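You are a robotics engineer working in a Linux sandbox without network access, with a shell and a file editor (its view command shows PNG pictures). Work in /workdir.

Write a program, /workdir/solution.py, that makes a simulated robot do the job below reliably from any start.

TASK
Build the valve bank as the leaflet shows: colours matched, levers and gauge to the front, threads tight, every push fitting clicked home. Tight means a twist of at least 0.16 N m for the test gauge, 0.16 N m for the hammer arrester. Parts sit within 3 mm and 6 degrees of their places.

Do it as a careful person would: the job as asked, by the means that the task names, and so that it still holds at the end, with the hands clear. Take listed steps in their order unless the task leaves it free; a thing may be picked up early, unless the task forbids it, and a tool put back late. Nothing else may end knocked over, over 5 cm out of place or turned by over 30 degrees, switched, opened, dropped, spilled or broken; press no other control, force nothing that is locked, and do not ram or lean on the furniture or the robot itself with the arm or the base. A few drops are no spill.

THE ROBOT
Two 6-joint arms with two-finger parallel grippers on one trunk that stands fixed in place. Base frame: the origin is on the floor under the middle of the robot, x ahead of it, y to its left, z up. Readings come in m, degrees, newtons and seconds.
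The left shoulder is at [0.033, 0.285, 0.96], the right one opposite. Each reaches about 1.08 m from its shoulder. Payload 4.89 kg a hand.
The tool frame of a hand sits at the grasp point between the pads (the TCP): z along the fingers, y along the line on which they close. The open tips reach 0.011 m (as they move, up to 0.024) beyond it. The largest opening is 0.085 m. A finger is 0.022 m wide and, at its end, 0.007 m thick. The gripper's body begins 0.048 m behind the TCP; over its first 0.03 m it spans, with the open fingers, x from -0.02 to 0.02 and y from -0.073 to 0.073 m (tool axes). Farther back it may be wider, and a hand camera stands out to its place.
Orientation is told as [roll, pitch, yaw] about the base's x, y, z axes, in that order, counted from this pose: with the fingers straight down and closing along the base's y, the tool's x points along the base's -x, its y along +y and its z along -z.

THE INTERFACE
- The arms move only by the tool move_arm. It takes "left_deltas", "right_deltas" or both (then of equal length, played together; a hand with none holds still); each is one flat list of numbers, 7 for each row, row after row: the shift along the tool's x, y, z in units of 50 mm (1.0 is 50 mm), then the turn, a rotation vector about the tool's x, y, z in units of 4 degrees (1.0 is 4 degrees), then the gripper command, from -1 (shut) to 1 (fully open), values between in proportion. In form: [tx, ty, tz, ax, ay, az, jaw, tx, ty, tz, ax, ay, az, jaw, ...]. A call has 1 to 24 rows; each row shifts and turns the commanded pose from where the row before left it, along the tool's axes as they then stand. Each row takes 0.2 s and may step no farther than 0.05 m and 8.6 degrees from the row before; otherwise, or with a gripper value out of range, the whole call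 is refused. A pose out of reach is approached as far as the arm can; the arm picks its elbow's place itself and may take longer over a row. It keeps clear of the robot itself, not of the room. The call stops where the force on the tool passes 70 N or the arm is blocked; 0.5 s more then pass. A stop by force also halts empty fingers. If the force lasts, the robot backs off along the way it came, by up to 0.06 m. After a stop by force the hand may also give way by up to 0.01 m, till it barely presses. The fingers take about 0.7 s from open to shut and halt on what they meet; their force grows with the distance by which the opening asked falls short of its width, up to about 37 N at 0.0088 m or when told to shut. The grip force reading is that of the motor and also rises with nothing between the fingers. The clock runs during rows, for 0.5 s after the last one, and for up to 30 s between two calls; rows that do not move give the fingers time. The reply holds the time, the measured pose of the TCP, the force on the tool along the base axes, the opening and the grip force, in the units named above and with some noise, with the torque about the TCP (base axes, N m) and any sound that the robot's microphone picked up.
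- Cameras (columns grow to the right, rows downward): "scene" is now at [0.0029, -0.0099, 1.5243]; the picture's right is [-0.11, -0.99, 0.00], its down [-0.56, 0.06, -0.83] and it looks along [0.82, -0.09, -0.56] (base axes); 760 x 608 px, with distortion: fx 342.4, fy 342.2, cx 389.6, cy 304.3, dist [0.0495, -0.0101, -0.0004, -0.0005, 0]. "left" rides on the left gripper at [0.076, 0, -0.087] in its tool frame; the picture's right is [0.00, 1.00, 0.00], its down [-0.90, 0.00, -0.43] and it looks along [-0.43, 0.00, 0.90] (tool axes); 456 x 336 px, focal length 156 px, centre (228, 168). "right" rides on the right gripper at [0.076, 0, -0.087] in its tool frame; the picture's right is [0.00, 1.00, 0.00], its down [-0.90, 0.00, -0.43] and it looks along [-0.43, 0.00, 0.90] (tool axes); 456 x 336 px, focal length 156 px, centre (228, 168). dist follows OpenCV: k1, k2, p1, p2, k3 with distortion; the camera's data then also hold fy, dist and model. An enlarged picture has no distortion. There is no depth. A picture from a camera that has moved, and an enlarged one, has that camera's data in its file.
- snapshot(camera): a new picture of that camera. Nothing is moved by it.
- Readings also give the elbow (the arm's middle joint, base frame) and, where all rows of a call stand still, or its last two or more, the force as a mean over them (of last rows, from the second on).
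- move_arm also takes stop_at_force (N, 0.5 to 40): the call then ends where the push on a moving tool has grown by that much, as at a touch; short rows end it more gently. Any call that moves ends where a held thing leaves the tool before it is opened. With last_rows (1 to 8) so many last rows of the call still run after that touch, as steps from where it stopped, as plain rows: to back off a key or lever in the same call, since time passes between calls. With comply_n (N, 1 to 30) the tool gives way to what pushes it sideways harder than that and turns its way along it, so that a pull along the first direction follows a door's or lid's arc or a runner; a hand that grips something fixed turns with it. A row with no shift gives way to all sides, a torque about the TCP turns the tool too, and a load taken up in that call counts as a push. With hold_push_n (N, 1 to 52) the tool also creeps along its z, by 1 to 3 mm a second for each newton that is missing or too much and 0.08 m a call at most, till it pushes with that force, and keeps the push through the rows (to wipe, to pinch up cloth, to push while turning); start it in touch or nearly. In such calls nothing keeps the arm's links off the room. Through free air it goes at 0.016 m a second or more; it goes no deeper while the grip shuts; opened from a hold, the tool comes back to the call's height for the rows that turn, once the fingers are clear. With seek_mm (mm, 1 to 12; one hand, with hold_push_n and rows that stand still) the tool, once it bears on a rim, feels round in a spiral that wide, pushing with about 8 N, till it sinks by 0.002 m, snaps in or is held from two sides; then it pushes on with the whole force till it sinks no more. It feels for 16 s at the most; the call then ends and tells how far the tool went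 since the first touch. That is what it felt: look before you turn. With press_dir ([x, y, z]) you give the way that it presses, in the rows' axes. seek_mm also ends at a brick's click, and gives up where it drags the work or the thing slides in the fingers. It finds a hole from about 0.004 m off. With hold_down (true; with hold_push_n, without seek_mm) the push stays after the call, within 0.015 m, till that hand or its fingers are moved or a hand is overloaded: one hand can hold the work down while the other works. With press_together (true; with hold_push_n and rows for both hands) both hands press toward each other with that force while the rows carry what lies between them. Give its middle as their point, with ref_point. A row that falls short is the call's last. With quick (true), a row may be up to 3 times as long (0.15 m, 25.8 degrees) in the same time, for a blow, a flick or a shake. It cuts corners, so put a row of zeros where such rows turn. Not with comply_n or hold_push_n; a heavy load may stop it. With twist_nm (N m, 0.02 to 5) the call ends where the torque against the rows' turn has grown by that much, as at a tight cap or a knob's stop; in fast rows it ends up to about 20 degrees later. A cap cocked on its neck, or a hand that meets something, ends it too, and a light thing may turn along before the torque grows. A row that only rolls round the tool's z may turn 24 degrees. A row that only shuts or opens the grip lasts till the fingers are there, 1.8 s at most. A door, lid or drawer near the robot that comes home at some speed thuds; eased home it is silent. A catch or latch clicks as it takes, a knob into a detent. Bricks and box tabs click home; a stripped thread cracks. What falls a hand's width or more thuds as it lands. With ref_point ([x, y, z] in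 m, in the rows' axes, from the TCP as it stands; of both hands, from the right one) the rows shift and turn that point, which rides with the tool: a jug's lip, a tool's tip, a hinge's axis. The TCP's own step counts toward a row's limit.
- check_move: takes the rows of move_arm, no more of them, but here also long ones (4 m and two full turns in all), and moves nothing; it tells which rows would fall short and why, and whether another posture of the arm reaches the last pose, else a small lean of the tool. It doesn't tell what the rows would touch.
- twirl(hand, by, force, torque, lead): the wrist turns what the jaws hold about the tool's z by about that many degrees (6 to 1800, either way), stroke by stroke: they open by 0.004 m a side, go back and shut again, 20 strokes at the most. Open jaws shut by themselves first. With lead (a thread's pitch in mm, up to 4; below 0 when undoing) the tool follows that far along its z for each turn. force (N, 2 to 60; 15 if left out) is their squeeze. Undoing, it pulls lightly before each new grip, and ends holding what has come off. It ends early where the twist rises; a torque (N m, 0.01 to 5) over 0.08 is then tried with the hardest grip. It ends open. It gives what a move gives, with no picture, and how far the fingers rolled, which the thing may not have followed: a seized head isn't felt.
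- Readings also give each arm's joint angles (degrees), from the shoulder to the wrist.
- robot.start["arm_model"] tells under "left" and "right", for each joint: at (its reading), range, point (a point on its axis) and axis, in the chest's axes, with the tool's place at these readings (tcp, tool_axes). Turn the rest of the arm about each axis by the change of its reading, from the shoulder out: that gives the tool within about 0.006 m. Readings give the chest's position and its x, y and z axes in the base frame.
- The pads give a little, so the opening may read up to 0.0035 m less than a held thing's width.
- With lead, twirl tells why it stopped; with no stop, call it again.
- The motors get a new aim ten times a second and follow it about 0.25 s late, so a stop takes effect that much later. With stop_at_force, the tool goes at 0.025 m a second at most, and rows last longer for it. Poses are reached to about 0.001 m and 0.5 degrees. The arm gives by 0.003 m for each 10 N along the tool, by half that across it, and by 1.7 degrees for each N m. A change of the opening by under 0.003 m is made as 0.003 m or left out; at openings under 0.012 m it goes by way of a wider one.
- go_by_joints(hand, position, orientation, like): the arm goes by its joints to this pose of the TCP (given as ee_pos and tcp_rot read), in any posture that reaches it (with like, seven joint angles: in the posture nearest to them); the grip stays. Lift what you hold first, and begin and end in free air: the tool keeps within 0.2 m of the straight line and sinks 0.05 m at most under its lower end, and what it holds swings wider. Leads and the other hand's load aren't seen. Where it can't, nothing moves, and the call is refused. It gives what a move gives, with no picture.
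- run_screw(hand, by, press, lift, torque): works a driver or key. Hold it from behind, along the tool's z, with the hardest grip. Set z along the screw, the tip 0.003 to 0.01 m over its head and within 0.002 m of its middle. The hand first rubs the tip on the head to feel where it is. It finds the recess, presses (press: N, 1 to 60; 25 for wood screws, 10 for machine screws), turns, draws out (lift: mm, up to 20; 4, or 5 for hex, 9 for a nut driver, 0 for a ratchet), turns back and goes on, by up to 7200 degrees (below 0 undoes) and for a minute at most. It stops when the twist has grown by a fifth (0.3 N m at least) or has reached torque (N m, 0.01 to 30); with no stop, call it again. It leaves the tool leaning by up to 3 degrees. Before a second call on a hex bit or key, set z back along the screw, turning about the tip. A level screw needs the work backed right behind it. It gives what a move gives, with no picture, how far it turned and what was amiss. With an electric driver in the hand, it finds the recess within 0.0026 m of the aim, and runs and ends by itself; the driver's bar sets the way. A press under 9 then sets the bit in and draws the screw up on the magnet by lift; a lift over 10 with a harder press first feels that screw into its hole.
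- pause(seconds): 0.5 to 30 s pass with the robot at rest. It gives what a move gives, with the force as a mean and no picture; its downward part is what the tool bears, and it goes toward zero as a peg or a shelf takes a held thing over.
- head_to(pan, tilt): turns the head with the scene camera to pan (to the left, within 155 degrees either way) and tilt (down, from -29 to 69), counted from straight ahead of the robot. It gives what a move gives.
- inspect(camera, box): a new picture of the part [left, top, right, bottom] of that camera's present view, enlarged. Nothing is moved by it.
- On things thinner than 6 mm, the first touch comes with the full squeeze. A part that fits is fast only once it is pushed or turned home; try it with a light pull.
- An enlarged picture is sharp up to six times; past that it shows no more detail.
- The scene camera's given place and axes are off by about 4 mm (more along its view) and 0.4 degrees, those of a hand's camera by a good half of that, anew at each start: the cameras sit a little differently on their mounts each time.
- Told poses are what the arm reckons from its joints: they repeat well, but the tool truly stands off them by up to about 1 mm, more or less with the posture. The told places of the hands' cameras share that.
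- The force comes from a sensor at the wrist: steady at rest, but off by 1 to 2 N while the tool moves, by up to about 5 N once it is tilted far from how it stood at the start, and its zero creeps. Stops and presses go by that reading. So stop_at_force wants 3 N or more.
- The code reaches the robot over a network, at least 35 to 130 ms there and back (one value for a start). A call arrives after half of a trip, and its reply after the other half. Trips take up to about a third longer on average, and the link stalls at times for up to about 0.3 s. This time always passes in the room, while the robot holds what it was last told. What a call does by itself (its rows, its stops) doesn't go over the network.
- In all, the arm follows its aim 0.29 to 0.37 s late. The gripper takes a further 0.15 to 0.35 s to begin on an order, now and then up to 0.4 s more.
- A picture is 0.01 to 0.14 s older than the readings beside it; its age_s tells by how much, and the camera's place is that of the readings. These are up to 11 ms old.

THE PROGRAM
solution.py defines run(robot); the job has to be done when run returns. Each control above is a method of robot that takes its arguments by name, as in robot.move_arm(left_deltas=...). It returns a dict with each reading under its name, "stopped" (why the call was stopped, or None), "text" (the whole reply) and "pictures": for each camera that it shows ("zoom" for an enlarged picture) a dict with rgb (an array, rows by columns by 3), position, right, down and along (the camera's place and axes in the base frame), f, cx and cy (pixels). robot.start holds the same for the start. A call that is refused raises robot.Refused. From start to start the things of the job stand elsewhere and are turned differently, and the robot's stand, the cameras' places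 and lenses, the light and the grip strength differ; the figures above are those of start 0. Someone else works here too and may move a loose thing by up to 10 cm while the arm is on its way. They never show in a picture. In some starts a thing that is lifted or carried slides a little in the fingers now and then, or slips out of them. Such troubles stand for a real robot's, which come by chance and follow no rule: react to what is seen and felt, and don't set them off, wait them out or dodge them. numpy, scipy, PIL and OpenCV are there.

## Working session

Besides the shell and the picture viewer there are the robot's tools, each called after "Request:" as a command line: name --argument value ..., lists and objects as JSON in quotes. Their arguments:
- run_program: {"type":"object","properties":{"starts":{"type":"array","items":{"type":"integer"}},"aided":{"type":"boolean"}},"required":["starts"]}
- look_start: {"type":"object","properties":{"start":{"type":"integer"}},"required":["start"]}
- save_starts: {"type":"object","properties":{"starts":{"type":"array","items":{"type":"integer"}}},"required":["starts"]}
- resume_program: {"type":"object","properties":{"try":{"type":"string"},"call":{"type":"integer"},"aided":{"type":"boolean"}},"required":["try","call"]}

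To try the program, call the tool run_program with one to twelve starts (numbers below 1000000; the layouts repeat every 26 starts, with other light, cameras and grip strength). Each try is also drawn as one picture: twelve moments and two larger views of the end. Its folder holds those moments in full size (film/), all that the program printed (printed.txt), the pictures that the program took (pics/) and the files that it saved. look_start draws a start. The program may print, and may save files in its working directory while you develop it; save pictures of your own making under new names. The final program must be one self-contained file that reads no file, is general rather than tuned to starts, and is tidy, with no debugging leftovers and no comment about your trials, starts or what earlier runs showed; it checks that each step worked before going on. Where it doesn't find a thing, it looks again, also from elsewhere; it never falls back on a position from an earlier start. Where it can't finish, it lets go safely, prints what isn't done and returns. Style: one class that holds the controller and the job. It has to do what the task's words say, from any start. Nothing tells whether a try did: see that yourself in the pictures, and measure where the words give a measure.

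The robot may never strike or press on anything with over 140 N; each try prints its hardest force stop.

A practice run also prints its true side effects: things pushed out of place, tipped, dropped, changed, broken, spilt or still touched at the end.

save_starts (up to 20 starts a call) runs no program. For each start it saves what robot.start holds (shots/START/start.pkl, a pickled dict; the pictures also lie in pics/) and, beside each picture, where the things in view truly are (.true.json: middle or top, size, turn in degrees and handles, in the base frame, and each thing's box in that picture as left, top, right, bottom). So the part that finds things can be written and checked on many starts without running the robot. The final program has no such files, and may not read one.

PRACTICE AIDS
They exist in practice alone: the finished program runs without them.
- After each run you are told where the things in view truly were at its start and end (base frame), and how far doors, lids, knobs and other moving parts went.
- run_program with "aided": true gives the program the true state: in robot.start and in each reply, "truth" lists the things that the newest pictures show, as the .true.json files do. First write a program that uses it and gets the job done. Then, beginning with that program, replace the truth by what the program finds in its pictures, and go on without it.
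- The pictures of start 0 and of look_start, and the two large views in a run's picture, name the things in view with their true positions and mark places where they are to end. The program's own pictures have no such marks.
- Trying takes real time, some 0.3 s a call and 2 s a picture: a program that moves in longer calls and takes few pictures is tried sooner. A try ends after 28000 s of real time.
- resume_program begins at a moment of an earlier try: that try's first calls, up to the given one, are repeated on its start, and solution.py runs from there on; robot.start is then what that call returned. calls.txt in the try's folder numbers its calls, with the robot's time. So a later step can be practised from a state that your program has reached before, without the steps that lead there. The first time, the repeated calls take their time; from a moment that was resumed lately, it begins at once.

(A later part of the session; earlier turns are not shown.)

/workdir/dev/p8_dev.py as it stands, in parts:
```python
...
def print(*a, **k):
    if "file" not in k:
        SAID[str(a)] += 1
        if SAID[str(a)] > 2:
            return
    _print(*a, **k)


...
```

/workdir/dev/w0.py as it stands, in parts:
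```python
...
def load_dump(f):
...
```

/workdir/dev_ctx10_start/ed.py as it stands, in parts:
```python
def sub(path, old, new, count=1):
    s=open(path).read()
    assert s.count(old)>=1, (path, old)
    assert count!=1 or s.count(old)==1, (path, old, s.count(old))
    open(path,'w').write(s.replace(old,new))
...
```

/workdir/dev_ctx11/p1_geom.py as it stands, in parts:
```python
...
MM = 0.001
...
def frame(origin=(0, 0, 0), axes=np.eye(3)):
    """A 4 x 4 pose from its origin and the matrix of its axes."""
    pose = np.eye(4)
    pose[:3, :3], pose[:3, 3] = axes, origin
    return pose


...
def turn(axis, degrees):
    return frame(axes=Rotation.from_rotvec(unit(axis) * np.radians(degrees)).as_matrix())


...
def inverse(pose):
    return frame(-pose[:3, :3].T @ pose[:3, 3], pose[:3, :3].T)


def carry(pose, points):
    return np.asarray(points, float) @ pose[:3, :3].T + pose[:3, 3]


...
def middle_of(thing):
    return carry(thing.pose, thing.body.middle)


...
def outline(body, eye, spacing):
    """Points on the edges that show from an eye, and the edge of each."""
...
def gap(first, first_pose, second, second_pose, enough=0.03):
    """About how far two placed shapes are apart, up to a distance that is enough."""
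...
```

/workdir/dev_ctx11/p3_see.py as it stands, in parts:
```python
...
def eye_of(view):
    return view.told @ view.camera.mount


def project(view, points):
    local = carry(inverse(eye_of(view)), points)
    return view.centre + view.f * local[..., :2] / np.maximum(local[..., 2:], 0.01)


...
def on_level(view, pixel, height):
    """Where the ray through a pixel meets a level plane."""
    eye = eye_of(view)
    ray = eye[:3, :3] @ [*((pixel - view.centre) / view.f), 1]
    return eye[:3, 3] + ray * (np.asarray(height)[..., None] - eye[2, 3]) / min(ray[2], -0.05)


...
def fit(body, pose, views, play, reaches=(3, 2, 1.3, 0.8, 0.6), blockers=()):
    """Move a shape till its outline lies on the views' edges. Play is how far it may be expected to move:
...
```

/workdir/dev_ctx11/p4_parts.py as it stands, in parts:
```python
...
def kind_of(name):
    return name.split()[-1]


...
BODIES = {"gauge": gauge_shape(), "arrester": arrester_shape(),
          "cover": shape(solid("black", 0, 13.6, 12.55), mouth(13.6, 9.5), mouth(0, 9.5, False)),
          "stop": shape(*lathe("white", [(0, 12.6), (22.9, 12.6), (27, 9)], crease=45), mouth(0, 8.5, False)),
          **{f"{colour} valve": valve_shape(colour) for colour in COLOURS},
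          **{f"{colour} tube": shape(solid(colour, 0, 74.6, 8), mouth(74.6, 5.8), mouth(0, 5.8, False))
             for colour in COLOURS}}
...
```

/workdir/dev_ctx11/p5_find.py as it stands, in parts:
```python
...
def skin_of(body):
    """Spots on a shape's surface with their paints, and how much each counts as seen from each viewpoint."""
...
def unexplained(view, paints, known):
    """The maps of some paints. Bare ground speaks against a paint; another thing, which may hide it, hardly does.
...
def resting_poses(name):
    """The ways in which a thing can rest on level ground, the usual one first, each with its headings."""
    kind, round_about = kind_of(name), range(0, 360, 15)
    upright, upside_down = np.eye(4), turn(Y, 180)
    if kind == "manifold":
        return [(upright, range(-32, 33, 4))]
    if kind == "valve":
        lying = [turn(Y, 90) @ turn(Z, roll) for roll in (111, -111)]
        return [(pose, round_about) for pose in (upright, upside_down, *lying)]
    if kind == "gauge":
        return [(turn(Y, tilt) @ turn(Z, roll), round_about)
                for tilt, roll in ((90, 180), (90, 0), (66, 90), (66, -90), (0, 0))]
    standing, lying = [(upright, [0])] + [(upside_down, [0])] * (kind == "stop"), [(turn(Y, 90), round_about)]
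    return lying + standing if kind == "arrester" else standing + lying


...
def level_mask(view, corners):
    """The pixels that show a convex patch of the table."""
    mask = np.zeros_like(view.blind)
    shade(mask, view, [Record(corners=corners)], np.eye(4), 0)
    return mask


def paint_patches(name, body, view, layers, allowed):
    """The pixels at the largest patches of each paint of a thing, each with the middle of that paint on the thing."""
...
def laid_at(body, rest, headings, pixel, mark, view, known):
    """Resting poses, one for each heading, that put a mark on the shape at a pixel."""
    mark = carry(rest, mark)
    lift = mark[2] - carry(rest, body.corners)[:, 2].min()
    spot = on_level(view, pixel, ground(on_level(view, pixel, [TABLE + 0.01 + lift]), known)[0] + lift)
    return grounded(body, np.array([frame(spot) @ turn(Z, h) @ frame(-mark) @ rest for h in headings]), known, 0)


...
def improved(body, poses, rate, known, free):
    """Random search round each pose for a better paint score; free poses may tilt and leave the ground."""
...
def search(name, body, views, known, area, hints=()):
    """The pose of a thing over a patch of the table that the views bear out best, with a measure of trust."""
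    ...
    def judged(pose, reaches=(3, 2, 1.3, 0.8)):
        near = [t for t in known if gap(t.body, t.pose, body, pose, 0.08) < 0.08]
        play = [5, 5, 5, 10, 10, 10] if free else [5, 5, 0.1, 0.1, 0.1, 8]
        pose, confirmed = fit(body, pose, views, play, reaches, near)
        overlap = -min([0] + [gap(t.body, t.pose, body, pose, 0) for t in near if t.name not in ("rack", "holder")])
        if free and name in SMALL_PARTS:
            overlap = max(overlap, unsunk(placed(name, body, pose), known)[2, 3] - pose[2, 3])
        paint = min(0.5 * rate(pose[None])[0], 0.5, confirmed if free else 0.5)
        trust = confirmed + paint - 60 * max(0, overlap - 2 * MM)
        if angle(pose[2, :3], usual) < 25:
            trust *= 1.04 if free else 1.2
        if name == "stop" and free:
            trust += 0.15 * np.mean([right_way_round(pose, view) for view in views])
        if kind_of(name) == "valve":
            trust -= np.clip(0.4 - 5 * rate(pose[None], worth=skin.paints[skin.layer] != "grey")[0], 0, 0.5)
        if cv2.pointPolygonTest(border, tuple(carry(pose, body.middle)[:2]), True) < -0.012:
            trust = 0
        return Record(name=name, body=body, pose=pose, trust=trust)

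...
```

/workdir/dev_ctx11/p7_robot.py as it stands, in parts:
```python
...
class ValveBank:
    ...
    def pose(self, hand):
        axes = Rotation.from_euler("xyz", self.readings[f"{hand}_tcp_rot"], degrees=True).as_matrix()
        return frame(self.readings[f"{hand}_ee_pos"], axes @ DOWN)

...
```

```bash
cd /workdir/dev && sed -n 1,400p p7_robot.py
```

```text
# ---------------------------------------------------------------- the robot and its job

PARTS = [seat.name for step in leaflet_steps(np.eye(4)) for seat in step]
CAMERA_PLAY = {"scene": [4, 4, 6, 0.4, 0.4, 0.4], **dict.fromkeys(HANDS, [2.5, 2.5, 3, 0.25, 0.25, 0.25])}
GIVE = 0.5 * MM  # how far the arm yields to a newton along the tool


class Trouble(Exception):
    """A step did not turn out as it should."""


class Slip(Trouble):
    """A part has slipped out of the fingers."""


class Defeat(Exception):
    """The job can't be finished."""


class ValveBank:
    """Drives the robot and builds the valve bank."""

    def __init__(self, robot):
        self.robot, self.readings, self.snapped = robot, robot.start, False
        self.opening, self.held = dict.fromkeys(HANDS, FULL_OPENING), dict.fromkeys(HANDS)
        self.aim, self.rests = {hand: self.pose(hand) for hand in HANDS}, dict.fromkeys(HANDS, 1)
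        self.cameras = {name: Record(mount=np.eye(4), grey=None, play=CAMERA_PLAY[name], wide=picture)
                        for name, picture in robot.start["pictures"].items()}
        for hand in HANDS:
            self.cameras[hand].place = inverse(self.pose(hand)) @ told_pose(self.cameras[hand].wide)
        self.site, self.steps, self.vain_searches, self.attempt = None, [], 0, None
        self.fixtures, self.loose, self.last_seen, self.shifted = [], [], {}, set()

    # -------- readings

    def pose(self, hand):
        axes = Rotation.from_euler("xyz", self.readings[f"{hand}_tcp_rot"], degrees=True).as_matrix()
        return frame(self.readings[f"{hand}_ee_pos"], axes @ DOWN)

    def force(self, hand):
        return np.array(self.readings.get(f"{hand}_mean force", self.readings[f"{hand}_force"]))

    def twist(self, hand):
        return self.readings[f"{hand}_moment"][2]

    def width(self, hand):
        return self.readings[f"{hand}_gripper_width"]

    # -------- what is where

    def built(self):
        return [seat for step in self.steps for seat in step if seat.state != "empty"]

    def in_hand(self, hand):
        part = self.held[hand]
        return [placed(part.name, part.body, self.pose(hand) @ inverse(part.grasp.pose))] if part else []

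    def standing(self, but=None):
        """Everything that stands on the table."""
        return [thing for thing in self.fixtures + self.built() + self.loose if thing is not but]

    def obstacles(self, hand, but=None):
        """Everything that a hand has to keep clear of."""
        partner = other(hand)
        arm = placed(partner, gripper(round(self.width(partner) / MM)), self.pose(partner))
        return self.standing(but) + [arm] + self.in_hand(partner)

    def missing(self):
        """The names of the parts whose whereabouts are unknown."""
        known = Counter(part.name for part in self.built() + self.loose + list(filter(None, self.held.values())))
        return list((Counter(PARTS) - known).elements())

    # -------- moving

    def call(self, control, **arguments):
        """Use a control of the robot, keep its readings and listen to the fittings."""
        try:
            self.readings = getattr(self.robot, control)(**arguments)
        except self.robot.Refused as refusal:
            raise Trouble(f"{control} was refused: {refusal}") from refusal
        heard = str(self.readings.get("heard"))
        self.snapped |= "snap" in heard or "click" in heard
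        if "pop" in heard:
            self.doubt_fittings()

    def doubt_fittings(self):
        """A push fitting has come undone, so each stack has to be pressed home again from its top."""
        for stack in zip(*self.steps[2:]):
            for top in [seat for seat in stack if seat.clicks and seat.state != "empty"][-1:]:
                top.state, top.fast = "set", False

    def play(self, paths, **options):
        """Move each hand through its list of poses. Gives the reason if the move was stopped."""
        count, stopped = max(map(len, paths.values())), None
        for first in range(0, count, 24):
            rows, ends = {}, {}
            for hand, path in paths.items():
                poses = [self.aim[hand]] + (path + path[-1:] * (count - len(path)))[first:first + 24]
                jaw, ends[hand] = 2 * min(1, self.opening[hand] / FULL_OPENING) - 1, poses[-1]
                rows[f"{hand}_deltas"] = np.ravel([[*(inverse(a) @ b)[:3, 3] / 0.05, *rotation_between(a, b) / 4, jaw]
                                                   for a, b in zip(poses, poses[1:])]).tolist()
            self.call("move_arm", **rows, **options)
            self.aim.update(ends)
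            stopped = self.readings["stopped"]
            for hand in paths if stopped or "hold_push_n" in options else ():
                self.aim[hand], self.rests[hand] = self.pose(hand), 0
            if "left the tool" in str(stopped):
                self.call("pause", seconds=1.5)
            self.mind_grips()
            if stopped:
                break
        return stopped

    def mind_grips(self):
        """Notice if fingers that should hold a part have shut on nothing."""
        for hand, part in self.held.items():
            if part and self.width(hand) < 5 * MM:
                self.last_seen[part.name] = middle_of(self.in_hand(hand)[0])
                self.held[hand] = None
                raise Slip(f"the {part.name} slipped out of the fingers")

    def reckon(self, hand):
        """A hand in free air comes to rest round about its aim, so each rest tells more of where that aim is."""
        self.rests[hand] = 1 if differ(self.aim[hand], self.pose(hand), 2.5 * MM, 1.5) else self.rests[hand] + 1
        self.aim[hand] = blend(self.aim[hand], self.pose(hand), max(0.3, 1 / self.rests[hand]))

    def glide(self, hand, goal, pace=0.02, **options):
        """Move a hand in a straight line. Gives the reason if the move was stopped."""
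        return self.play({hand: line(self.aim[hand], goal, pace)}, **options)

    def settle(self, hand, goal, reach=0.02):
        """Bring a hand to a near pose, exactly so for the point that lies reach beyond its TCP."""
        for _ in range(3):
            if self.play({hand: line(self.aim[hand], goal, 0.015) + [goal]}):
                raise Trouble(f"the {hand} hand was stopped near its goal")
            self.reckon(hand)
            if not differ(self.pose(hand) @ shift(z=reach), goal @ shift(z=reach), 0.9 * MM, 0.9):
                return

    def travel(self, hand, goal, opening=FULL_OPENING):
        """Move a hand to a far pose, round whatever is in the way. Empty fingers take this opening."""
        part = self.held[hand]
        if not part:
            self.opening[hand] = opening
        journey = hand, self.aim[hand], goal, self.width(hand) if part else opening, self.obstacles(hand), part
        path = way_to(*journey) or winding_way(*journey)
        if path is None:
            raise Trouble(f"the {hand} hand has no clear way")
        if self.play({hand: path}):
            raise Trouble(f"the {hand} hand was stopped on its way")
        self.reckon(hand)

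    def park(self, *hands):
        """Take hands out of the way of each other and of the head's view."""
        for hand in hands:
            goal = frame((0.45, 0.41 * SIDE[hand], 1.3), DOWN)
            if np.linalg.norm(self.pose(hand)[:3, 3] - goal[:3, 3]) > 0.03:
                self.travel(hand, goal)

    def set_fingers(self, hand, opening):
        self.opening[hand] = opening
        self.play({hand: [self.aim[hand]]})

    def let_go(self, hand, opening, back):
        """Open the fingers and draw the hand back."""
        self.held[hand] = None
        self.set_fingers(hand, opening)
        if self.glide(hand, frame(back) @ self.aim[hand]):
            raise Trouble(f"the {hand} hand was stopped as it drew back")
        self.reckon(hand)

    # -------- looking

    def enlargement(self, name, spot, radius):
        """A picture of one camera that shows this far to either side of a spot."""
        wide = self.cameras[name].wide
        eye = self.pose(name) @ self.cameras[name].place if name in HANDS else told_pose(wide)
        x, y, z = carry(inverse(eye), spot)
        size = np.array(wide["rgb"].shape[1::-1])
        half = size / 2 * np.clip(2 * wide["f"] * radius / z / size[0], 1 / 6, 1)
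        middle = np.clip([wide["cx"] + wide["f"] * x / z, wide["cy"] + wide["f"] * y / z], half, size - half)
        box = np.round([*middle - half, *middle + half]).astype(int).tolist()
        return self.robot.inspect(camera=name, box=box)["pictures"]["zoom"]

    def glance(self, name, spot, radius):
        """A view round a spot, blind where the robot itself shows."""
        view = make_view(self.enlargement(name, spot, radius), self.cameras[name])
        for hand in HANDS:
            shade(view.blind, view, gripper(round(self.width(hand) / MM)).solids, self.pose(hand), 3)
        return view

    def overview(self, pan=0, tilt=42):
        """The head's view of the whole table, with both hands parked."""
        self.park(*HANDS)
        self.call("head_to", pan=pan, tilt=tilt)
        self.cameras["scene"].wide = self.robot.snapshot(camera="scene")["pictures"]["scene"]
        tiles = [self.enlargement("scene", (0.815, y, 0.76), 0.29) for y in (0.44, 0.09, -0.24, -0.56)]
        return make_view(joined(tiles), self.cameras["scene"])

    def worktop(self, spot=None, radius=9):
        """The corners of the patch of the table round a spot on which things may be."""
        middle = np.zeros(3) if spot is None else carry(inverse(self.site), spot)
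        corners = [middle + radius * heading(a) for a in range(0, 360, 45)]
        return carry(self.site, np.clip(corners, (-0.19, -0.59, 0), (0.42, 0.59, 0)))

    def find_manifold(self):
        """Find the manifold and, by it, how each camera sits on its mount. Gives the head's view."""
        ahead = np.array([(x, y, TABLE) for x in (0.6, 1.1) for y in (-0.6, 0.6)])
        for pan, tilt, height in ((0, 42, 0.16), (8, 38, 0.18), (-8, 46, 0.2)):
            overview = self.overview(pan, tilt)
            rough = search("manifold", MANIFOLD, [overview], [], ahead)
            if rough and rough.trust > 0.5 and self.calibrate_cameras(overview, rough.pose, height):
                return overview
        raise Trouble("the manifold was not found")

    def calibrate_cameras(self, overview, rough, height):
        """Measure the manifold and the cameras' mounts from a height over it. Tells whether all views agree."""
        views = []
        for roll, higher in ((-110, 0.03), (0, 0), (110, 0.03)):
            goals = {h: rolled(h, carry(rough, (-0.01, 0.15 * SIDE[h], height + higher)), -Z, roll) for h in HANDS}
            if self.play({h: route(h, self.aim[h], goals[h]) + [goals[h]] * 2 for h in HANDS}):
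                raise Trouble("the hands were stopped over the manifold")
            views += [self.glance(h, carry(rough, (-0.01, 0.12 * SIDE[h], 0.03)), 0.18) for h in HANDS]
        pose = blend(*(calibrate_roughly(MANIFOLD, rough, views[first::2]) for first in (0, 1)), 0.5)
        pose, _ = calibrate(MANIFOLD, pose, views, (6, 5, 4, 3, 2, 1.5))
        overview.camera.mount = inverse(overview.told) @ pose @ inverse(rough) @ eye_of(overview)
        views.append(overview)
        self.site, confirmed = calibrate(MANIFOLD, pose, views, (3, 2, 2, 1.5, 1, 0.8))
        bare = carry(self.site, [(x, y, 0) for x in (-0.16, -0.13, -0.1, -0.08, 0.09, 0.11)
                                 for y in np.arange(-0.45, 0.2, 0.01)])
        for camera in self.cameras.values():
            camera.grey = np.median(np.vstack([tones_at(v, bare) for v in views if v.camera is camera]), axis=0)
        overview.paints = {}
        return min(confirmed[:-1]) > 0.45

    def survey(self, view):
        """Note the boards and the leaflet, and add the missing parts that the head's view shows. Gives those parts."""
        before = {thing.name: thing for thing in self.fixtures}
        self.fixtures = [placed("manifold", MANIFOLD, self.site), placed("wall", WALL, self.site)]
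        for name, body in (("rack", RACK), ("holder", HOLDER), ("leaflet", LEAFLET)):
            seen = find_fixture(name, body, view, self.fixtures + self.built(), self.worktop())
            self.fixtures += filter(None, [seen or before.get(name)])
        found = find_parts(self.missing(), [view], self.standing(), self.worktop())
        self.loose += found
        return found

    def look_round(self, spot, radius):
        """Two views of a spot from either side, by the nearest hand that gets there, or None."""
        for hand in sorted(HANDS, key=lambda h: np.linalg.norm(shoulder(h) - spot)):
            poses, views = lookouts(hand, self.cameras[hand].place, spot, self.standing()), []
            if len(poses) == 2:
                with contextlib.suppress(Trouble):
                    self.park(other(hand))
                    for pose in poses[::1 if posture(hand, self.pose(hand)).roll < 0 else -1]:
                        self.travel(hand, pose)
                        views.append(self.glance(hand, spot, radius))
                    return views
        return None

    def examine(self, spot, radius=0.07):
        """Look closely at a patch of the table and take stock of the parts on it."""
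        views = self.look_round(spot, radius + 0.025)
        if views is None:
            return

        def apart(part):
            return np.linalg.norm((middle_of(part) - spot)[:2])

        expected = [part for part in self.loose if apart(part) < radius]
        self.loose = [part for part in self.loose if apart(part) >= radius]
        found = find_parts(self.missing(), views, self.standing(), self.worktop(spot, radius), expected, least=0.75)
        self.loose += found
        for part in expected:
            self.last_seen[part.name] = middle_of(part)
            free = all(gap(part.body, part.pose, t.body, t.pose) > -2 * MM for t in found)
            if apart(part) > radius / 2 and free and part.name in self.missing():
                self.loose.append(part)

    def find_missing(self, *names):
        """Search for those of some parts that are missing: with the head, and then patch by patch with the hands."""
        def wanted():
            return [name for name in self.missing() if name in names]

        for part in self.survey(self.overview()) if wanted() else ():
            self.examine(middle_of(part))
        spots = list(carry(self.site, [(x, y, 0.02) for x in (-0.1, 0.06, 0.22) for y in np.linspace(-0.5, 0.5, 7)]))
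        rack = next((middle_of(t) for t in self.fixtures if t.name == "rack"), self.site[:3, 3])
        while spots and wanted():
            likely = self.last_seen.get(wanted()[0], rack)
            spots.sort(key=lambda spot: np.linalg.norm(spot - likely))
            self.examine(spots.pop(0), 0.115)

    def locate(self, name):
        """A loose part of this name, freshly seen from close by. Parts of the same name take turns."""
        for _ in range(4):
            self.find_missing(name)
            known = next((part for part in self.loose if part.name == name), None)
            if known is None:
                self.vain_searches += 1
                break
            self.loose.sort(key=lambda part: part is known)
            self.examine(middle_of(known))
            for part in self.loose:
                if part.name == name and np.linalg.norm(middle_of(part) - middle_of(known)) < 0.035:
                    return part
        raise (Defeat if self.vain_searches > 2 else Trouble)(f"the {name} was not found")

    def look_at_held(self, hand, views, offset=np.eye(4)):
        """Measure how a part sits in the fingers. Tells whether it has stayed about where it was in them."""
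        part, tool = self.held[hand], offset @ self.pose(hand)
        before, pads, fits = part.grasp.pose, tip_reach(self.width(hand)) - 0.01, []
        for x, z, pitch in itertools.product((0, -4, 4, -8, 8), (0, -4, 4, 8), (0, -10, 10)):
            guess = tool @ shift(x * MM, 0, pads + z * MM) @ turn(Y, pitch) @ shift(z=-pads) @ inverse(before)
            pose, confirmed = fit(part.body, guess, views, [2, 2, 2, 3, 3, 3], (3, 2, 1.3, 0.8))
            fits.append((confirmed - 0.05 * any((x, z, pitch)), pose))
        pose, confirmed = refit(part.name, max(fits, key=lambda f: f[0])[1], views, [1, 1, 1, 1.5, 1.5, 1.5])
        if confirmed < 0.3:
            self.put_aside(hand)
            raise Trouble(f"the {part.name} could not be made out in the hand")
        part.grasp.pose = inverse(unspun(part.name, pose, tool @ inverse(before))) @ tool
        return not differ(before, part.grasp.pose, 3 * MM, 4)

    def line_up(self, view, unsure):
        """Make a view agree with the bank on where it is, leaving out some unsure parts.
        Gives the shift that this took."""
        sure = [seat for seat in self.built() if all(seat is not part for part in unsure)]
        return register(view, self.fixtures[:1] + sure, unsure)

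    def look_at_bank(self, hand, spot, but=None):
        """Views of a spot on the bank by a hand and by the head, both lined up with the bank.
        Also gives the shift from where the hand is told to be to where it stands against the bank."""
        views = [self.glance(hand, spot, 0.08), self.glance("scene", spot, 0.1)]
        shifts = [self.line_up(view, self.in_hand(hand) + [but] * bool(but)) for view in views]
        return views, shifts[0]

    # -------- taking, passing on and laying down

    def take(self, hand, part, grasp, goal):
        """Go in from the standoff and shut the fingers on a part."""
        self.settle(hand, goal @ shift(z=-STANDOFF + 0.01))
        self.glide(hand, goal, stop_at_force=5)
        if (inverse(goal) @ self.pose(hand))[2, 3] < -2 * MM:
            self.glide(hand, goal @ shift(z=-STANDOFF))
            raise Trouble(f"the fingers met something at the {part.name}")
        opening = self.opening[hand]
        self.set_fingers(hand, 0)
        if not -getattr(grasp, "leeway", 4 * MM) <= self.width(hand) - grasp.width <= 4 * MM:
            self.let_go(hand, opening, -STANDOFF * goal[:3, 2])
            raise Trouble(f"the fingers did not shut properly on the {part.name}")
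        self.held[hand] = Record(name=part.name, body=part.body,
                                 grasp=Record(pose=grasp.pose, width=grasp.width, cost=0))

    def pick(self, stance, part):
        """Go to a loose part, look once more that it is there, grasp it and lift it."""
        hand, self.attempt = stance.hand, stance.grasp
        self.park(other(hand))
        self.travel(hand, stance.tool @ shift(z=-STANDOFF), stance.opening)
        view = self.glance(hand, middle_of(part), 0.06)
        part.pose, confirmed = fit(part.body, part.pose, [view], [2, 2, 0.4, 0.5, 0.5, 2], blockers=self.standing(part))
        try:
            if confirmed < 0.4 and edge_terms(part.body, part.pose, view, MM, self.standing(part)):
                raise Trouble(f"the {part.name} is no longer where it was")
            self.take(hand, part, stance.grasp, part.pose @ stance.twin @ stance.grasp.pose)
        except Trouble:
            self.examine(middle_of(part))
            raise
        self.loose = [thing for thing in self.loose if thing is not part]
        if self.glide(hand, frame(STANDOFF * stance.lift) @ self.aim[hand], 0.01):
            raise Trouble(f"the {part.name} did not come up freely")

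    def hand_over(self, link):
        """Pass the held part to the hand and grasp of a link."""
        taker, giver, place = link.hand, link.before.hand, link.meeting.place
        part, self.attempt = self.held[giver], link.grasp
        self.park(taker)
        self.travel(giver, place.tool)
        self.travel(taker, place.taker @ shift(z=-STANDOFF), link.grasp.width + 0.014)
        if self.look_at_held(giver, [self.glance(hand, middle_of(self.in_hand(giver)[0]), 0.06) for hand in HANDS]):
            self.take(taker, part, link.grasp, self.in_hand(giver)[0].pose @ link.meeting.twin @ link.grasp.pose)
            self.let_go(giver, part.grasp.width + 0.014, -0.06 * self.pose(giver)[:3, 2])

    def put_aside(self, hand):
        """Lay the held part down on a free spot in front of the manifold."""
        part = self.held[hand]
        options = set_downs(hand, part, self.site, self.standing())
        stance = easiest(options, self.standing())
        if stance is None:
            stance = Record(tool=rolled(hand, carry(self.site, (-0.12, 0, 0.07)), -Z, 0), opening=FULL_OPENING, back=Z)
        self.park(other(hand))
        self.travel(hand, shift(z=HOVER) @ stance.tool)
        self.glide(hand, shift(z=-0.05) @ stance.tool, stop_at_force=4)
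        self.loose += self.in_hand(hand)
        self.let_go(hand, stance.opening, STANDOFF * stance.back)

    def move_aside(self, part, ways=picks_of):
        """Take a part from where it is to a free spot, if it can be picked up. Tells whether it could."""
        stance = easiest(ways(part), self.standing(part))
        if stance:
```

```bash
cd /workdir/dev && sed -n 400,660p p7_robot.py
```

```text
        if stance:
            self.pick(stance, part)
            self.put_aside(stance.hand)
        return stance is not None

    def clear_spot(self, spot):
        """Look at a spot and move aside the part that is there. Tells whether one was moved."""
        self.examine(spot)
        return any(self.move_aside(part) for part in self.loose if np.linalg.norm(middle_of(part) - spot) < 0.02)

    def fetch(self, seat):
        """Pick a part up for a seat, or else make that possible by moving it or what is in the way."""
        part = self.locate(seat.name)
        links = links_of(plan_chain(picks_of(part), seat, self.site[:3, 3], self.standing(part)))
        awkward = len(links) != 1 or angle(links[0].stance.tool[:3, 2], -Z) > 35
        roundabout = awkward and part.pose[2, 2] > 0.9 and seat.joint == "push" and id(seat) not in self.shifted
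        if links and not roundabout:
            return self.pick(links[0].pick, part)
        self.shifted.add(id(seat))
        if not self.move_aside(part):
            spots = hindrances(part, self.fixtures + self.built(), self.loose)
            if not (any(map(self.clear_spot, spots)) if spots else self.move_aside(part, pinches_of)):
                raise Trouble(f"the {seat.name} can't be picked up")

    # -------- fitting

    def offer(self, stance, seat):
        """Bring the held part over its seat and line it up by sight. Gives the tool's pose with the
        part home, or None if the part has slid so far in the fingers that this stance won't do."""
        hand, part = stance.hand, self.held[stance.hand]
        part.grasp.pose = stance.twin @ part.grasp.pose
        self.park(other(hand))
        self.travel(hand, shift(z=seat.travel + HOVER) @ stance.tool)
        views, offset = self.look_at_bank(hand, carry(seat.pose, (seat.travel + HOVER + 0.01) * Z))
        if not self.look_at_held(hand, views, offset):
            return None
        aside = min(seat.misses // 2, 1.3) * MM * heading(137 * seat.misses)  # after misses it feels round about
        home = inverse(offset) @ frame(aside) @ seat.pose @ part.grasp.pose
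        self.settle(hand, shift(z=seat.travel + 2.5 * MM) @ home, -part.grasp.pose[2, 3] / home[2, 2])
        return home

    def mount(self, stance, seat):
        """Put the held part into its seat."""
        hand, seat.fast = stance.hand, False
        try:
            home = self.offer(stance, seat)
            if home is None:
                return
            rest, self.snapped = self.force(hand), False
            self.glide(hand, shift(z=-2 * MM) @ home, 0.004, stop_at_force=4)
        except Slip:
            if np.hypot(*(self.last_seen[seat.name] - seat.pose[:3, 3])[:2]) < 0.02:
                seat.state = "set"  # it may have dropped into its seat
            raise
        if self.pose(hand)[2, 3] - home[2, 3] > seat.travel - 3 * MM and self.comes_free(hand, rest):
            seat.misses += 1
            self.glide(hand, shift(z=seat.travel + HOVER) @ home)
            raise Trouble(f"the {seat.name} landed on the rim of its seat")
        seat.state = "set"
        try:
            if seat.joint == "screw":
                self.screw_in(hand, seat, home)
            else:
                self.push_in(hand, home, rest, 45 if seat.clicks else 8)
                seat.fast = self.snapped or not seat.clicks
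        finally:
            self.let_go(hand, stance.opening, (seat.travel + HOVER) * Z)

    def comes_free(self, hand, rest):
        """Try with a light pull whether the held part only rests on its seat, rather than binding in it."""
        for _ in range(5):
            self.play({hand: [shift(z=0.6 * MM) @ self.aim[hand]]})
            if (self.force(hand) - rest)[2] < -2.5:
                return False
        return True

    def push_in(self, hand, home, rest, limit):
        """Push down in small steps, yielding sideways, till something snaps, the fingers slide or the force
        is at its limit. Gives the force that was reached."""
        for _ in range(24):
            load, left = self.force(hand) - rest, self.pose(hand)[2, 3] - home[2, 3]
            if self.snapped and left < 2 * MM or left < -3 * MM or load[2] > limit:
                break
            self.play({hand: [frame([*load[:2] * GIVE / 4, -2.4 * MM]) @ self.aim[hand]]})
        self.glide(hand, shift(z=max(0, load[2] - 2) * GIVE) @ self.aim[hand])
        return load[2]

    def screw_in(self, hand, seat, home):
        """Turn a part in by half turns till the twist rises, then in small steps till it is tight."""
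        start = aimed([*seat.pose[:2, 3], home[2, 3] + 2 * MM], -Z, home[:3, 0])
        rest, turned, tightening = self.twist(hand), 0, 0
        for _ in range(70):
            if turned > (188 if tightening else 90):
                part, self.held[hand] = self.held[hand], None
                self.set_fingers(hand, 2 * part.body.half[1] + 0.022)
                self.play({hand: [self.aim[hand] @ turn(Z, -a) for a in np.linspace(20, 180, 9)]})
                turned = turned - 180 if tightening else 0
                self.settle(hand, wound(seat, start, turned))
                self.set_fingers(hand, 0)
                self.held[hand] = part
            if tightening:
                before = self.twist(hand) - rest
                self.play({hand: [wound(seat, self.aim[hand], 2 if before < 0.25 else 1)]})
                tightening += 1
                if self.twist(hand) - rest > (before + 0.14 if 0.14 < before < 0.46 else 0.6) or tightening > 40:
                    break
            else:
                stroke = [wound(seat, self.aim[hand], a) for a in np.linspace(0, 180, 23)[1:]]
                tightening = int(bool(self.play({hand: stroke}, hold_push_n=4, twist_nm=0.12)))
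            turned = (rotation_between(start, self.pose(hand))[2] + 45) % 360 - 45
        seat.fast = self.twist(hand) - rest > 0.2

    def press(self, seat):
        """Push a part home from above with the fingertips."""
        top, opening = seat.body.corners[:, 2].max(), 0.012 if kind_of(seat.name) == "valve" else 0
        grasps = [Record(pose=grasp_at(top, azimuth, tilt, tip_reach(opening)), width=opening)
                  for azimuth in range(0, 360, 30) for tilt in spread(0, 8, 16)]
        options = [s for hand in HANDS for grasp in grasps for s in stances(hand, grasp, seat, "push")]
        for stance in options:
            stance.cost += angle(stance.tool[:3, 2], -Z) / 4
        stance = easiest(options, self.standing(seat))
        if stance is None:
            raise Trouble(f"no hand can press on the {seat.name}")
        hand = stance.hand
        self.park(other(hand))
        self.travel(hand, shift(z=seat.travel + 0.01) @ stance.tool, opening)
        self.settle(hand, shift(z=seat.travel) @ stance.tool)
        rest, self.snapped = self.force(hand), False
        self.glide(hand, shift(z=-4 * MM) @ stance.tool, 0.004, stop_at_force=4)
        seat.fast = self.push_in(hand, stance.tool, rest, 55) > 55 or self.snapped
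        self.let_go(hand, opening, STANDOFF * Z)
        self.set_fingers(hand, FULL_OPENING)

    def set_right(self, seat, pose):
        """Take hold again of a part that sits in this pose,
        to screw it tight or to bring it upright and its front to the front."""
        seen, purpose = Record(**{**vars(seat), "pose": pose}), "screw" if seat.joint == "screw" else "pick"
        grasps = grasps_of(kind_of(seat.name))
        options = [s for hand in HANDS for grasp in grasps for s in stances(hand, grasp, seen, purpose)]
        for stance in options:
            stance.cost += stance.grasp.cost
        stance = easiest(options, self.standing(seat))
        seat.corrections += 1
        if stance is None:
            raise Trouble(f"no hand can take hold of the {seat.name}")
        hand = stance.hand
        self.park(other(hand))
        self.travel(hand, stance.tool @ shift(z=-STANDOFF), stance.opening)
        told = inverse(self.look_at_bank(hand, middle_of(seat), seat)[1])
        self.take(hand, seat, stance.grasp, told @ stance.tool)
        try:
            if seat.joint == "screw":
                self.screw_in(hand, seat, told @ stance.tool)
            else:
                self.glide(hand, told @ shift(z=pose[2, 3] - seat.pose[2, 3]) @ seat.pose @ inverse(pose) @ stance.tool)
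        finally:
            self.let_go(hand, stance.opening, -STANDOFF * self.pose(hand)[:3, 2])

    def check(self, seat):
        """See whether a part sits home in its seat, from more sides if in doubt, and set it right if it doesn't."""
        hand = min(HANDS, key=lambda h: np.linalg.norm(self.pose(h)[:3, 3] - seat.pose[:3, 3]))
        views = self.look_at_bank(hand, middle_of(seat), seat)[0]
        pose = seated_pose(seat, views, self.standing(seat))
        if pose is None or is_proud(seat, pose) or is_askew(seat, pose):
            for view in self.look_round(middle_of(seat), 0.08) or ():
                self.line_up(view, [seat])
                views.append(view)
            pose = seated_pose(seat, views, self.standing(seat))
        if pose is None:
            seat.state, self.last_seen[seat.name] = "empty", middle_of(seat)
            raise Trouble(f"the {seat.name} is not on its seat")
        if seat.clicks and (not seat.fast or is_proud(seat, pose)):
            self.press(seat)
        elif not seat.fast or seat.clicks and is_askew(seat, pose) and seat.corrections < 3:
            self.set_right(seat, pose)
        elif differ(seat.pose, pose, 2.8 * MM, 5.5):
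            raise Trouble(f"the {seat.name} sits askew")
        else:
            seat.state = "done"

    # -------- the job

    def prepare(self):
        """Find all parts, and bring forward the small ones that would be
        hard to get at once the bank stands before them."""
        bank = self.fixtures + [seat for step in self.steps[:-1] for seat in step]
        for _ in range(4):
            try:
                self.withdraw()
                self.find_missing(*PARTS)
                spots = [middle_of(part) for part in self.loose if part.name in SMALL_PARTS
                         and getattr(easiest(picks_of(part), bank), "cost", np.inf) > 2.5]
                if not spots:
                    return
                for spot in spots:
                    self.clear_spot(spot)
            except Trouble as trouble:
                print(f"Trying again, as {trouble}.")

    def advance(self, seat):
        """Do the next thing that brings a seat nearer to being filled."""
        hand = next((h for h in HANDS if self.held[h]), None)
        if hand is None:
            return self.check(seat) if seat.state == "set" else self.fetch(seat)
        holding = Record(hand=hand, grasp=self.held[hand].grasp, cost=0)
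        wanted = self.held[hand].name == seat.name and seat.state == "empty"
        links = links_of(plan_chain([holding], seat, self.site[:3, 3], self.standing())) if wanted else []
        if not links:
            self.put_aside(hand)
        elif len(links) > 1:
            self.hand_over(links[1])
        else:
            self.mount(links[0].stance, seat)

    def complete(self, step, earlier):
        """Fill the seats of a step, beginning with parts that stand upright. A seat that gives trouble
        waits its turn, and an earlier seat that has come undone goes first."""
        upright = {part.name for part in self.loose if part.pose[2, 2] > 0.9}
        queue = sorted(step, key=lambda seat: seat.name not in upright)
        for _ in range(30 + 10 * len(step)):
            seat = next((seat for seat in earlier + queue if seat.state != "done"), None)
            if seat is None:
                return
            try:
                self.attempt = None
                self.advance(seat)
            except Trouble as trouble:
                print(f"Trying again, as {trouble}.")
                seat.failed_grasps += filter(None, [self.attempt])
                if seat.state == "empty" and not any(self.held.values()):
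                    queue.sort(key=lambda waiting: waiting is seat)
        raise Trouble(f"the {seat.name} could not be fitted")

    def build(self):
        """Do the whole job, and tell what is not done."""
        try:
            overview = self.find_manifold()
            self.steps = leaflet_steps(self.site)
            self.survey(overview)
            self.prepare()
            for count, step in enumerate(self.steps):
                self.complete(step, sum(self.steps[:count], []))
        except (Trouble, Defeat) as trouble:
            print(f"Giving up, as {trouble}.")
        self.withdraw()
        undone = [seat.name for step in self.steps for seat in step if seat.state != "done"] if self.steps else PARTS
        print(f"Not done: {', '.join(undone)}." if undone else "The valve bank is built.")

    def withdraw(self):
        """Lay down whatever is still held and take the hands away."""
        for hand in HANDS:
            try:
                if self.held[hand]:
                    self.put_aside(hand)
                self.park(hand)
            except Trouble as trouble:
                print(f"The {hand} hand could not withdraw, as {trouble}.")


def run(robot):
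    ValveBank(robot).build()
```

```bash
cd /workdir && sort runs/049_start200/printed.txt | uniq -c | sort -rn | head; echo; cat runs/049_start193/printed.txt | head; echo; cat runs/049_start199/printed.txt; echo; cat dev/w6.py; echo ------; cat dev/w11.py; echo -----; cat dev/w0.py; cat dev/build.sh; cat dev/ed.py
```

```text
     58 Trying again, as the cover is no longer where it was.
      3 Trying again, as the cover was not found.
      2 Trying again, as the arrester slipped out of the fingers.
      1 Trying again, as the yellow tube slipped out of the fingers.
      1 Not done: cover, stop, stop, stop, stop.
      1 Giving up, as the cover could not be fitted.

Trying again, as the green valve slipped out of the fingers.
Trying again, as the green valve was not found.
Trying again, as the green valve was not found.
Giving up, as the green valve was not found.
Not done: green valve, red tube, blue tube, green tube, yellow tube, cover, cover, cover, cover, stop, stop, stop, stop.

Trying again, as the red valve slipped out of the fingers.
Trying again, as the cover is no longer where it was.
Trying again, as the stop slipped out of the fingers.
The valve bank is built.

from w0 import *
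import glob
for f in sorted(glob.glob(sys.argv[1])):
    d=load_dump(f)
    if len(d['views'])<2: continue
    t=time.time(); out=find_parts(d['names'],d['views'],d['known'],d['area'],d['hints'],least=0.55)
    print(f[-13:-9],d['area'].mean(0)[:2].round(2),'was',[(n,(carry(p,BODIES[n].middle)*1000).round().astype(int).tolist()) for n,p in d['things']],'now',[(x.name,(middle_of(x)*1000).round().astype(int).tolist(),round(angle(x.pose[:3,2],Z)),round(float(x.trust),2)) for x in out],round(time.time()-t),flush=True)
------
from w0 import *
import glob
n=0; lows=[]
for f in sorted(sum([glob.glob(a) for a in sys.argv[1:]],[])):
    d=load_dump(f)
    if not set(d['names'])&set(SMALL_PARTS): continue
    close=len(d['views'])>1
    out=find_parts(d['names'],d['views'],d['known'],d['area'],d['hints'],least=0.75 if close else 0.5)
    was=[placed(k,BODIES[k],p) for k,p in d['things']]
    n+=1
    def same(a,b): return a.name==b.name and np.linalg.norm(middle_of(a)-middle_of(b))<(0.002 if close else 0.008) and (abs(a.pose[:3,2]@b.pose[:3,2]) if kind_of(a.name) in ('cover','tube') else a.pose[:3,2]@b.pose[:3,2])>0.95
    lost=[a for a in was if not any(same(a,b) for b in out)]; new=[b for b in out if not any(same(a,b) for a in was)]
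    lows+=[(x.name,round(float(x.trust),2)) for x in out if close and x.name in SMALL_PARTS]
    sh=lambda L:[(x.name,(middle_of(x)*1000).round().astype(int).tolist(),round(angle(x.pose[:3,2],Z)),round(float(getattr(x,'trust',0)),2)) for x in L]
    if lost or new: print(f[-25:-9],len(d['views']),'lost',sh(lost),'new',sh(new),flush=True)
print(n,sorted(lows,key=lambda x:x[1])[:8])
-----
from lib import *
SHAPES = {**BODIES, "manifold": MANIFOLD, "rack": RACK, "holder": HOLDER, "leaflet": LEAFLET, "wall": WALL}
NAMES = {id(b): n for n, b in SHAPES.items()}
def load_state(path):
    class U(pickle.Unpickler):
        def persistent_load(self, n): return SHAPES[n]
    return U(open(path, "rb")).load()
def save_state(state,path):
    class P(pickle.Pickler):
        def persistent_id(self, o): return NAMES.get(id(o))
    P(open(path,"wb")).dump(state)
def load_dump(f):
    d=pickle.load(open(f,'rb')); vs=[]
    for s in d['views']:
        rgb=cv2.imdecode(s.png,1); cam=Record(mount=s.mount,grey=s.grey)
        v=Record(camera=cam,told=s.told,f=s.f,centre=s.centre,size=s.size,tone=np.log(cv2.GaussianBlur(rgb.astype(np.float32),(0,0),0.8)+10),blind=cv2.imdecode(s.blindpng,0),paints={},rgb=rgb)
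        vs.append(v)
    d['views']=vs; d['known']=[placed(n,SHAPES[n],p) for n,p in d['known']]
    d['hints']=[placed(n,SHAPES[n],p) for n,p in d.get('hints',[])]
    return d
#!/bin/bash
# usage: build.sh [final] ["extra python line" ...]
cd /workdir/dev
if [ "$1" = final ]; then cat p1_geom.py p2_arm.py p3_see.py p4_parts.py p5_find.py p6_plan.py p7_robot.py > ../solution.py
else cat p1_geom.py p2_arm.py p3_see.py p4_parts.py p5_find.py p6_plan.py p7_robot.py p8_dev.py > ../solution.py; for l in "$@"; do echo "$l" >> ../solution.py; done; fi
python3 -m py_compile ../solution.py && wc -l ../solution.py
def sub(path, old, new, count=1):
    s=open(path).read()
    assert s.count(old)>=1, (path, old)
    assert count!=1 or s.count(old)==1, (path, old, s.count(old))
    open(path,'w').write(s.replace(old,new))
def span(path, start, end, new):
    s=open(path).read(); assert s.count(start)==1,(start,s.count(start)); a=s.index(start); b=s.index(end,a)
    open(path,'w').write(s[:a]+new+s[b:])
```

```bash
cd /workdir && ls runs/*/dbg/*_find.pkl | cut -d/ -f2 | sort | uniq -c; nproc; free -g | head -2
```

```text
    158 020_start0
      7 023_start0
      9 023_start1
      2 023_start3
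     21 024_start0
     19 024_start1
     22 024_start3
     23 024_start4
     73 024_start6
     19 024_start8
     24 027_start106
     87 027_start109
     20 027_start111
     21 027_start113
     24 027_start114
     76 027_start115
    192 027_start116
     23 027_start117
     23 027_start118
     68 027_start119
     25 027_start3
     73 027_start6
     19 030_start120
     26 030_start121
     24 030_start122
     85 030_start123
     21 030_start124
     30 030_start125
     19 030_start126
     78 030_start127
     15 030_start128
     21 030_start129
     40 030_start135
     22 030_start145
      6 032_start128
      2 033_start125
      9 034_start128
     19 035_start156
     19 035_start157
     19 035_start158
     19 035_start159
     19 035_start160
    175 035_start162
     23 035_start163
     21 035_start164
     19 035_start165
     27 035_start166
     19 035_start167
     26 035_start168
     19 036_start162
     22 036_start169
     27 036_start170
     23 036_start171
     19 036_start172
     19 036_start173
     20 036_start174
     19 036_start175
     27 036_start176
     19 036_start177
     43 036_start178
     27 036_start179
     16 037_start179
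     11 039_start179
      1 041_start184
     39 042_start184
      5 043_start184
    141 044_start184
     19 045_start184
     39 046_start184
     32 047_start172
     26 048_start190
     23 050_start193
2
               total        used        free      shared  buff/cache   available
Mem:               3           0           3           0           0           3
```

```bash
cd /workdir/dev && cat > w20.py <<'E'
from w0 import *
d=load_dump('/workdir/runs/050_start193/dbg/0043_find.pkl')
p=np.array([0.864,0.191,0.761]); tiles=[]
for v in d['views']:
    u=project(v,p[None])[0]; z=carry(inverse(eye_of(v)),p)[2]; k=250/(v.f/z*0.06)
    tiles.append(cv2.warpAffine(v.rgb[...,::-1].copy(),np.float32([[k,0,250-k*u[0]],[0,k,200-k*u[1]]]),(500,400),flags=cv2.INTER_CUBIC))
cv2.imwrite('/workdir/pics/m.png',np.hstack(tiles))
print(d['names'],d['area'].mean(0),[t.name for t in d['known']])
b=search('green valve',BODIES['green valve'],d['views'],d['known'],d['area'])
print(b.trust,middle_of(b),b.pose.round(3))
E
./py w20.py
```

```text
['green valve'] [0.8801 0.1571 0.74  ] ['manifold', 'wall', 'rack', 'holder', 'leaflet', 'gauge', 'arrester', 'red valve', 'blue valve', 'yellow valve', 'cover', 'cover', 'cover', 'blue tube', 'stop', 'stop', 'stop', 'stop', 'red tube', 'yellow tube', 'green tube', 'cover']
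0.21183992442110167 [0.7781 0.1683 0.7387] [[ 0.277  0.959  0.051  0.778]
 [-0.153 -0.008  0.988  0.14 ]
 [ 0.949 -0.282  0.144  0.739]
 [ 0.     0.     0.     1.   ]]
```

View /workdir/pics/m.png

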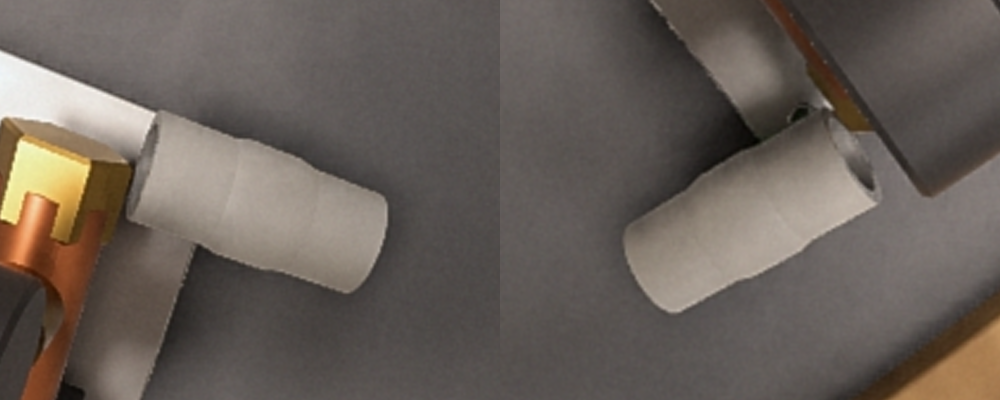

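```bash
cd /workdir/dev && cat > e1.py <<'E'
from ed import *
sub('p5_find.py','for roll in (111, -111)]\n        return [(pose','for roll in (111, -111, 180)]\n        return [(pose')
sub('p5_find.py','''            trust -= np.clip(0.4 - 5 * rate(pose[None], worth=skin.paints[skin.layer] != "grey")[0], 0, 0.5)
''','''            # A valve that lies on its lever shows no colour, which is only known if all others are accounted for.
            on_lever = free and pose[2, 0] > 0.85 and sum(kind_of(t.name) == "valve" for t in known) == 3
            colour = 5 * rate(pose[None], worth=skin.paints[skin.layer] != "grey")[0]
            trust -= np.clip((0.15 if on_lever else 0.4) - colour, 0, 0.5)
''')
E
python3 e1.py && cat py && cat lib.py | head -20 && ./build.sh final && ./py w20.py
```

```text
#!/bin/bash
cd /workdir/dev; PYTHONPATH=/workdir/dev:$PYTHONPATH exec python3 "$@"
import sys,pickle,time,os; sys.path.insert(0,'/workdir/dev')
os.environ['OMP_NUM_THREADS']='1'; os.environ['OPENBLAS_NUM_THREADS']='1'
from mont import mont
for _f in ('p1_geom','p2_arm','p3_see','p4_parts','p5_find','p6_plan'):
    if os.path.exists(f'/workdir/dev/{_f}.py'): exec(compile(open(f'/workdir/dev/{_f}.py').read(),_f,'exec'))
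np.set_printoptions(precision=4,suppress=True,linewidth=170)
def cams(): return {n:Record(mount=np.eye(4),grey=None,play=[4,4,6,.4,.4,.4] if n=='scene' else [2.5,2.5,3,.25,.25,.25]) for n in ('scene','left','right')}
def load(s):
    d=pickle.load(open(f'/workdir/data/sv/{s}.pkl','rb')); C=cams()
    def mk(p,cam):
        v=make_view(p,C[cam]); v.rgb=p['rgb']; v.name=p.get('name'); v.at=p.get('at'); v.cam=cam
        for h,T in p.get('pose',{}).items(): shade(v.blind,v,gripper(85).solids,T,3)
        return v
    D=Record(cams=C,truth=d['truth'],scene=mk(joined(d['tiles']),'scene'),cal=[mk(p,p['cam']) for p in d['cal']],looks=[mk(p,p['cam']) for p in d['looks']])
    P=d['cal'][2]['pose']['left'][:3,3]; D.rough=shift(P[0]+0.01,P[1]-0.15,0.74)
    return D
def draw(v,things,k=1,crop=None,col=(0,255,255)):
    im=cv2.resize(v.rgb,None,fx=k,fy=k,interpolation=cv2.INTER_CUBIC)
    for body,pose in things:
        pts=outline(body,carry(inverse(pose),eye_of(v)[:3,3]),2*MM)[0]
2068 ../solution.py
['green valve'] [0.8801 0.1571 0.74  ] ['manifold', 'wall', 'rack', 'holder', 'leaflet', 'gauge', 'arrester', 'red valve', 'blue valve', 'yellow valve', 'cover', 'cover', 'cover', 'blue tube', 'stop', 'stop', 'stop', 'stop', 'red tube', 'yellow tube', 'green tube', 'cover']
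0.26131349071282206 [0.7822 0.1633 0.7497] [[ 0.227  0.973  0.041  0.782]
 [-0.109 -0.016  0.994  0.135]
 [ 0.968 -0.23   0.103  0.752]
 [ 0.     0.     0.     1.   ]]
```

```bash
cd /workdir/dev && cat > w21.py <<'E'
from w0 import *
d=load_dump('/workdir/runs/050_start193/dbg/0043_find.pkl')
name='green valve'; body=BODIES[name]; views=d['views']; known=d['known']; skin=skin_of(body)
maps=[unexplained(v,skin.paints,known) for v in views]
rate=functools.partial(paint_scores,body,views=views,maps=maps)
patches=list(paint_patches(name,body,views[-1],maps[-1],level_mask(views[-1],d['area'])))
p=np.array([0.864,0.191,0.761])
print([(px.round(),on_level(views[-1],px,0.76).round(3)) for px,_ in patches], project(views[-1],p[None]))
rest=turn(Y,90)@turn(Z,180)
poses=np.array([frame(p)@turn(Z,h)@frame(-carry(rest,body.middle))@rest for h in range(0,360,10)])
r=rate(poses); print(r.round(2))
near=[t for t in known if np.linalg.norm(middle_of(t)-p)<0.3]
for i in np.argsort(-r)[:3]:
    q,c=fit(body,poses[i],views,[5,5,5,10,10,10],(9,7,5,3,2,1.3,0.8),near); print(i,round(c,2),rate(q[None]),carry(q,body.middle),q[2,:3],[(t.name,round(gap(t.body,t.pose,body,q,0)*1000,1)) for t in near if gap(t.body,t.pose,body,q,0)<0])
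for rest,headings in resting_poses(name)[-1:]:
    guesses=[laid_at(body,rest,headings,*patch,views[-1],known) for patch in patches]
    guesses=np.vstack([poses[np.argsort(-rate(poses))[:3]] for poses in guesses])
    print(rate(guesses).round(2))
    poses=improved(body,guesses[np.argsort(-rate(guesses))[:6]],rate,known,True)
    print(rate(poses).round(2),[carry(q,body.middle).round(3) for q in poses])
E
./py w21.py
```

```text
[(array([332.,  38.]), array([0.79 , 0.136, 0.76 ])), (array([362.,  58.]), array([0.783, 0.155, 0.76 ])), (array([314.,   8.]), array([0.79 , 0.118, 0.76 ])), (array([376.,  88.]), array([0.785, 0.174, 0.76 ]))] [[279.4279 193.8823]]
[0.38 0.37 0.4  0.4  0.42 0.38 0.38 0.39 0.4  0.39 0.37 0.37 0.37 0.39 0.36 0.38 0.39 0.4  0.39 0.36 0.39 0.39 0.4  0.4  0.37 0.37 0.36 0.36 0.36 0.36 0.35 0.37 0.37
 0.39 0.35 0.37]
4 0.17 [0.4411] [0.8668 0.1922 0.7609] [0.9713 0.1904 0.1425] []
3 0.19 [0.3493] [0.865  0.1893 0.7594] [0.9847 0.1663 0.0528] [('manifold', np.float64(-1.8))]
22 0.17 [0.4289] [0.8663 0.1928 0.7609] [ 0.9907  0.0004 -0.1362] [('manifold', np.float64(-2.5))]
[0.33 0.31 0.31 0.45 0.45 0.44 0.2  0.2  0.17 0.49 0.46 0.46]
[0.53 0.52 0.52 0.52 0.5  0.49] [array([0.785, 0.163, 0.76 ]), array([0.783, 0.162, 0.76 ]), array([0.78 , 0.162, 0.758]), array([0.786, 0.159, 0.76 ]), array([0.788, 0.162, 0.762]), array([0.785, 0.162, 0.76 ])]
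```

```bash
cd /workdir/dev && cat >> w21.py <<'E'
best=[]
for h in range(0,360,20):
  for tilt in (-20,-10,0,10,20):
    for dz in (0,0.005):
      q=frame(p+dz*Z)@turn(Z,h)@turn(Y,tilt)@frame(-carry(rest,body.middle))@rest
      q,c=fit(body,q,views,[5,5,5,10,10,10],(9,7,5,3,2,1.3,0.8),near); best.append((c,h,tilt,q))
best.sort(key=lambda b:-b[0])
for c,h,t,q in best[:4]: print(round(c,2),h,t,rate(q[None]),carry(q,body.middle),q[2,:3],[(t.name,round(gap(t.body,t.pose,body,q,0)*1000,1)) for t in near if gap(t.body,t.pose,body,q,0)<0])
ims=[]
for v,m in zip(views,maps):
    im=v.rgb[...,::-1].copy(); q=best[0][3]
    for u in project(v,carry(q,outline(body,carry(inverse(q),eye_of(v)[:3,3]),2*MM)[0])): cv2.circle(im,tuple(u.round().astype(int)),0,(0,0,255),-1)
    g=np.uint8(np.clip(m[list(skin.paints).index('grey')]*127+128,0,255))
    ims.append(np.vstack([im,cv2.cvtColor(g,cv2.COLOR_GRAY2BGR)]))
cv2.imwrite('/workdir/pics/m.png',np.hstack(ims))
E
./py w21.py | tail -4
```

```text
0.82 0 20 [0.4188] [0.8647 0.1913 0.7616] [ 0.9785 -0.0119 -0.2061] []
0.82 0 20 [0.4199] [0.8647 0.1913 0.7616] [ 0.9784 -0.0135 -0.2062] []
0.82 180 -20 [0.3506] [0.8647 0.1913 0.7616] [0.9785 0.0093 0.2058] []
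0.82 340 20 [0.4181] [0.8647 0.1913 0.7616] [ 0.9786 -0.0134 -0.2052] []
```

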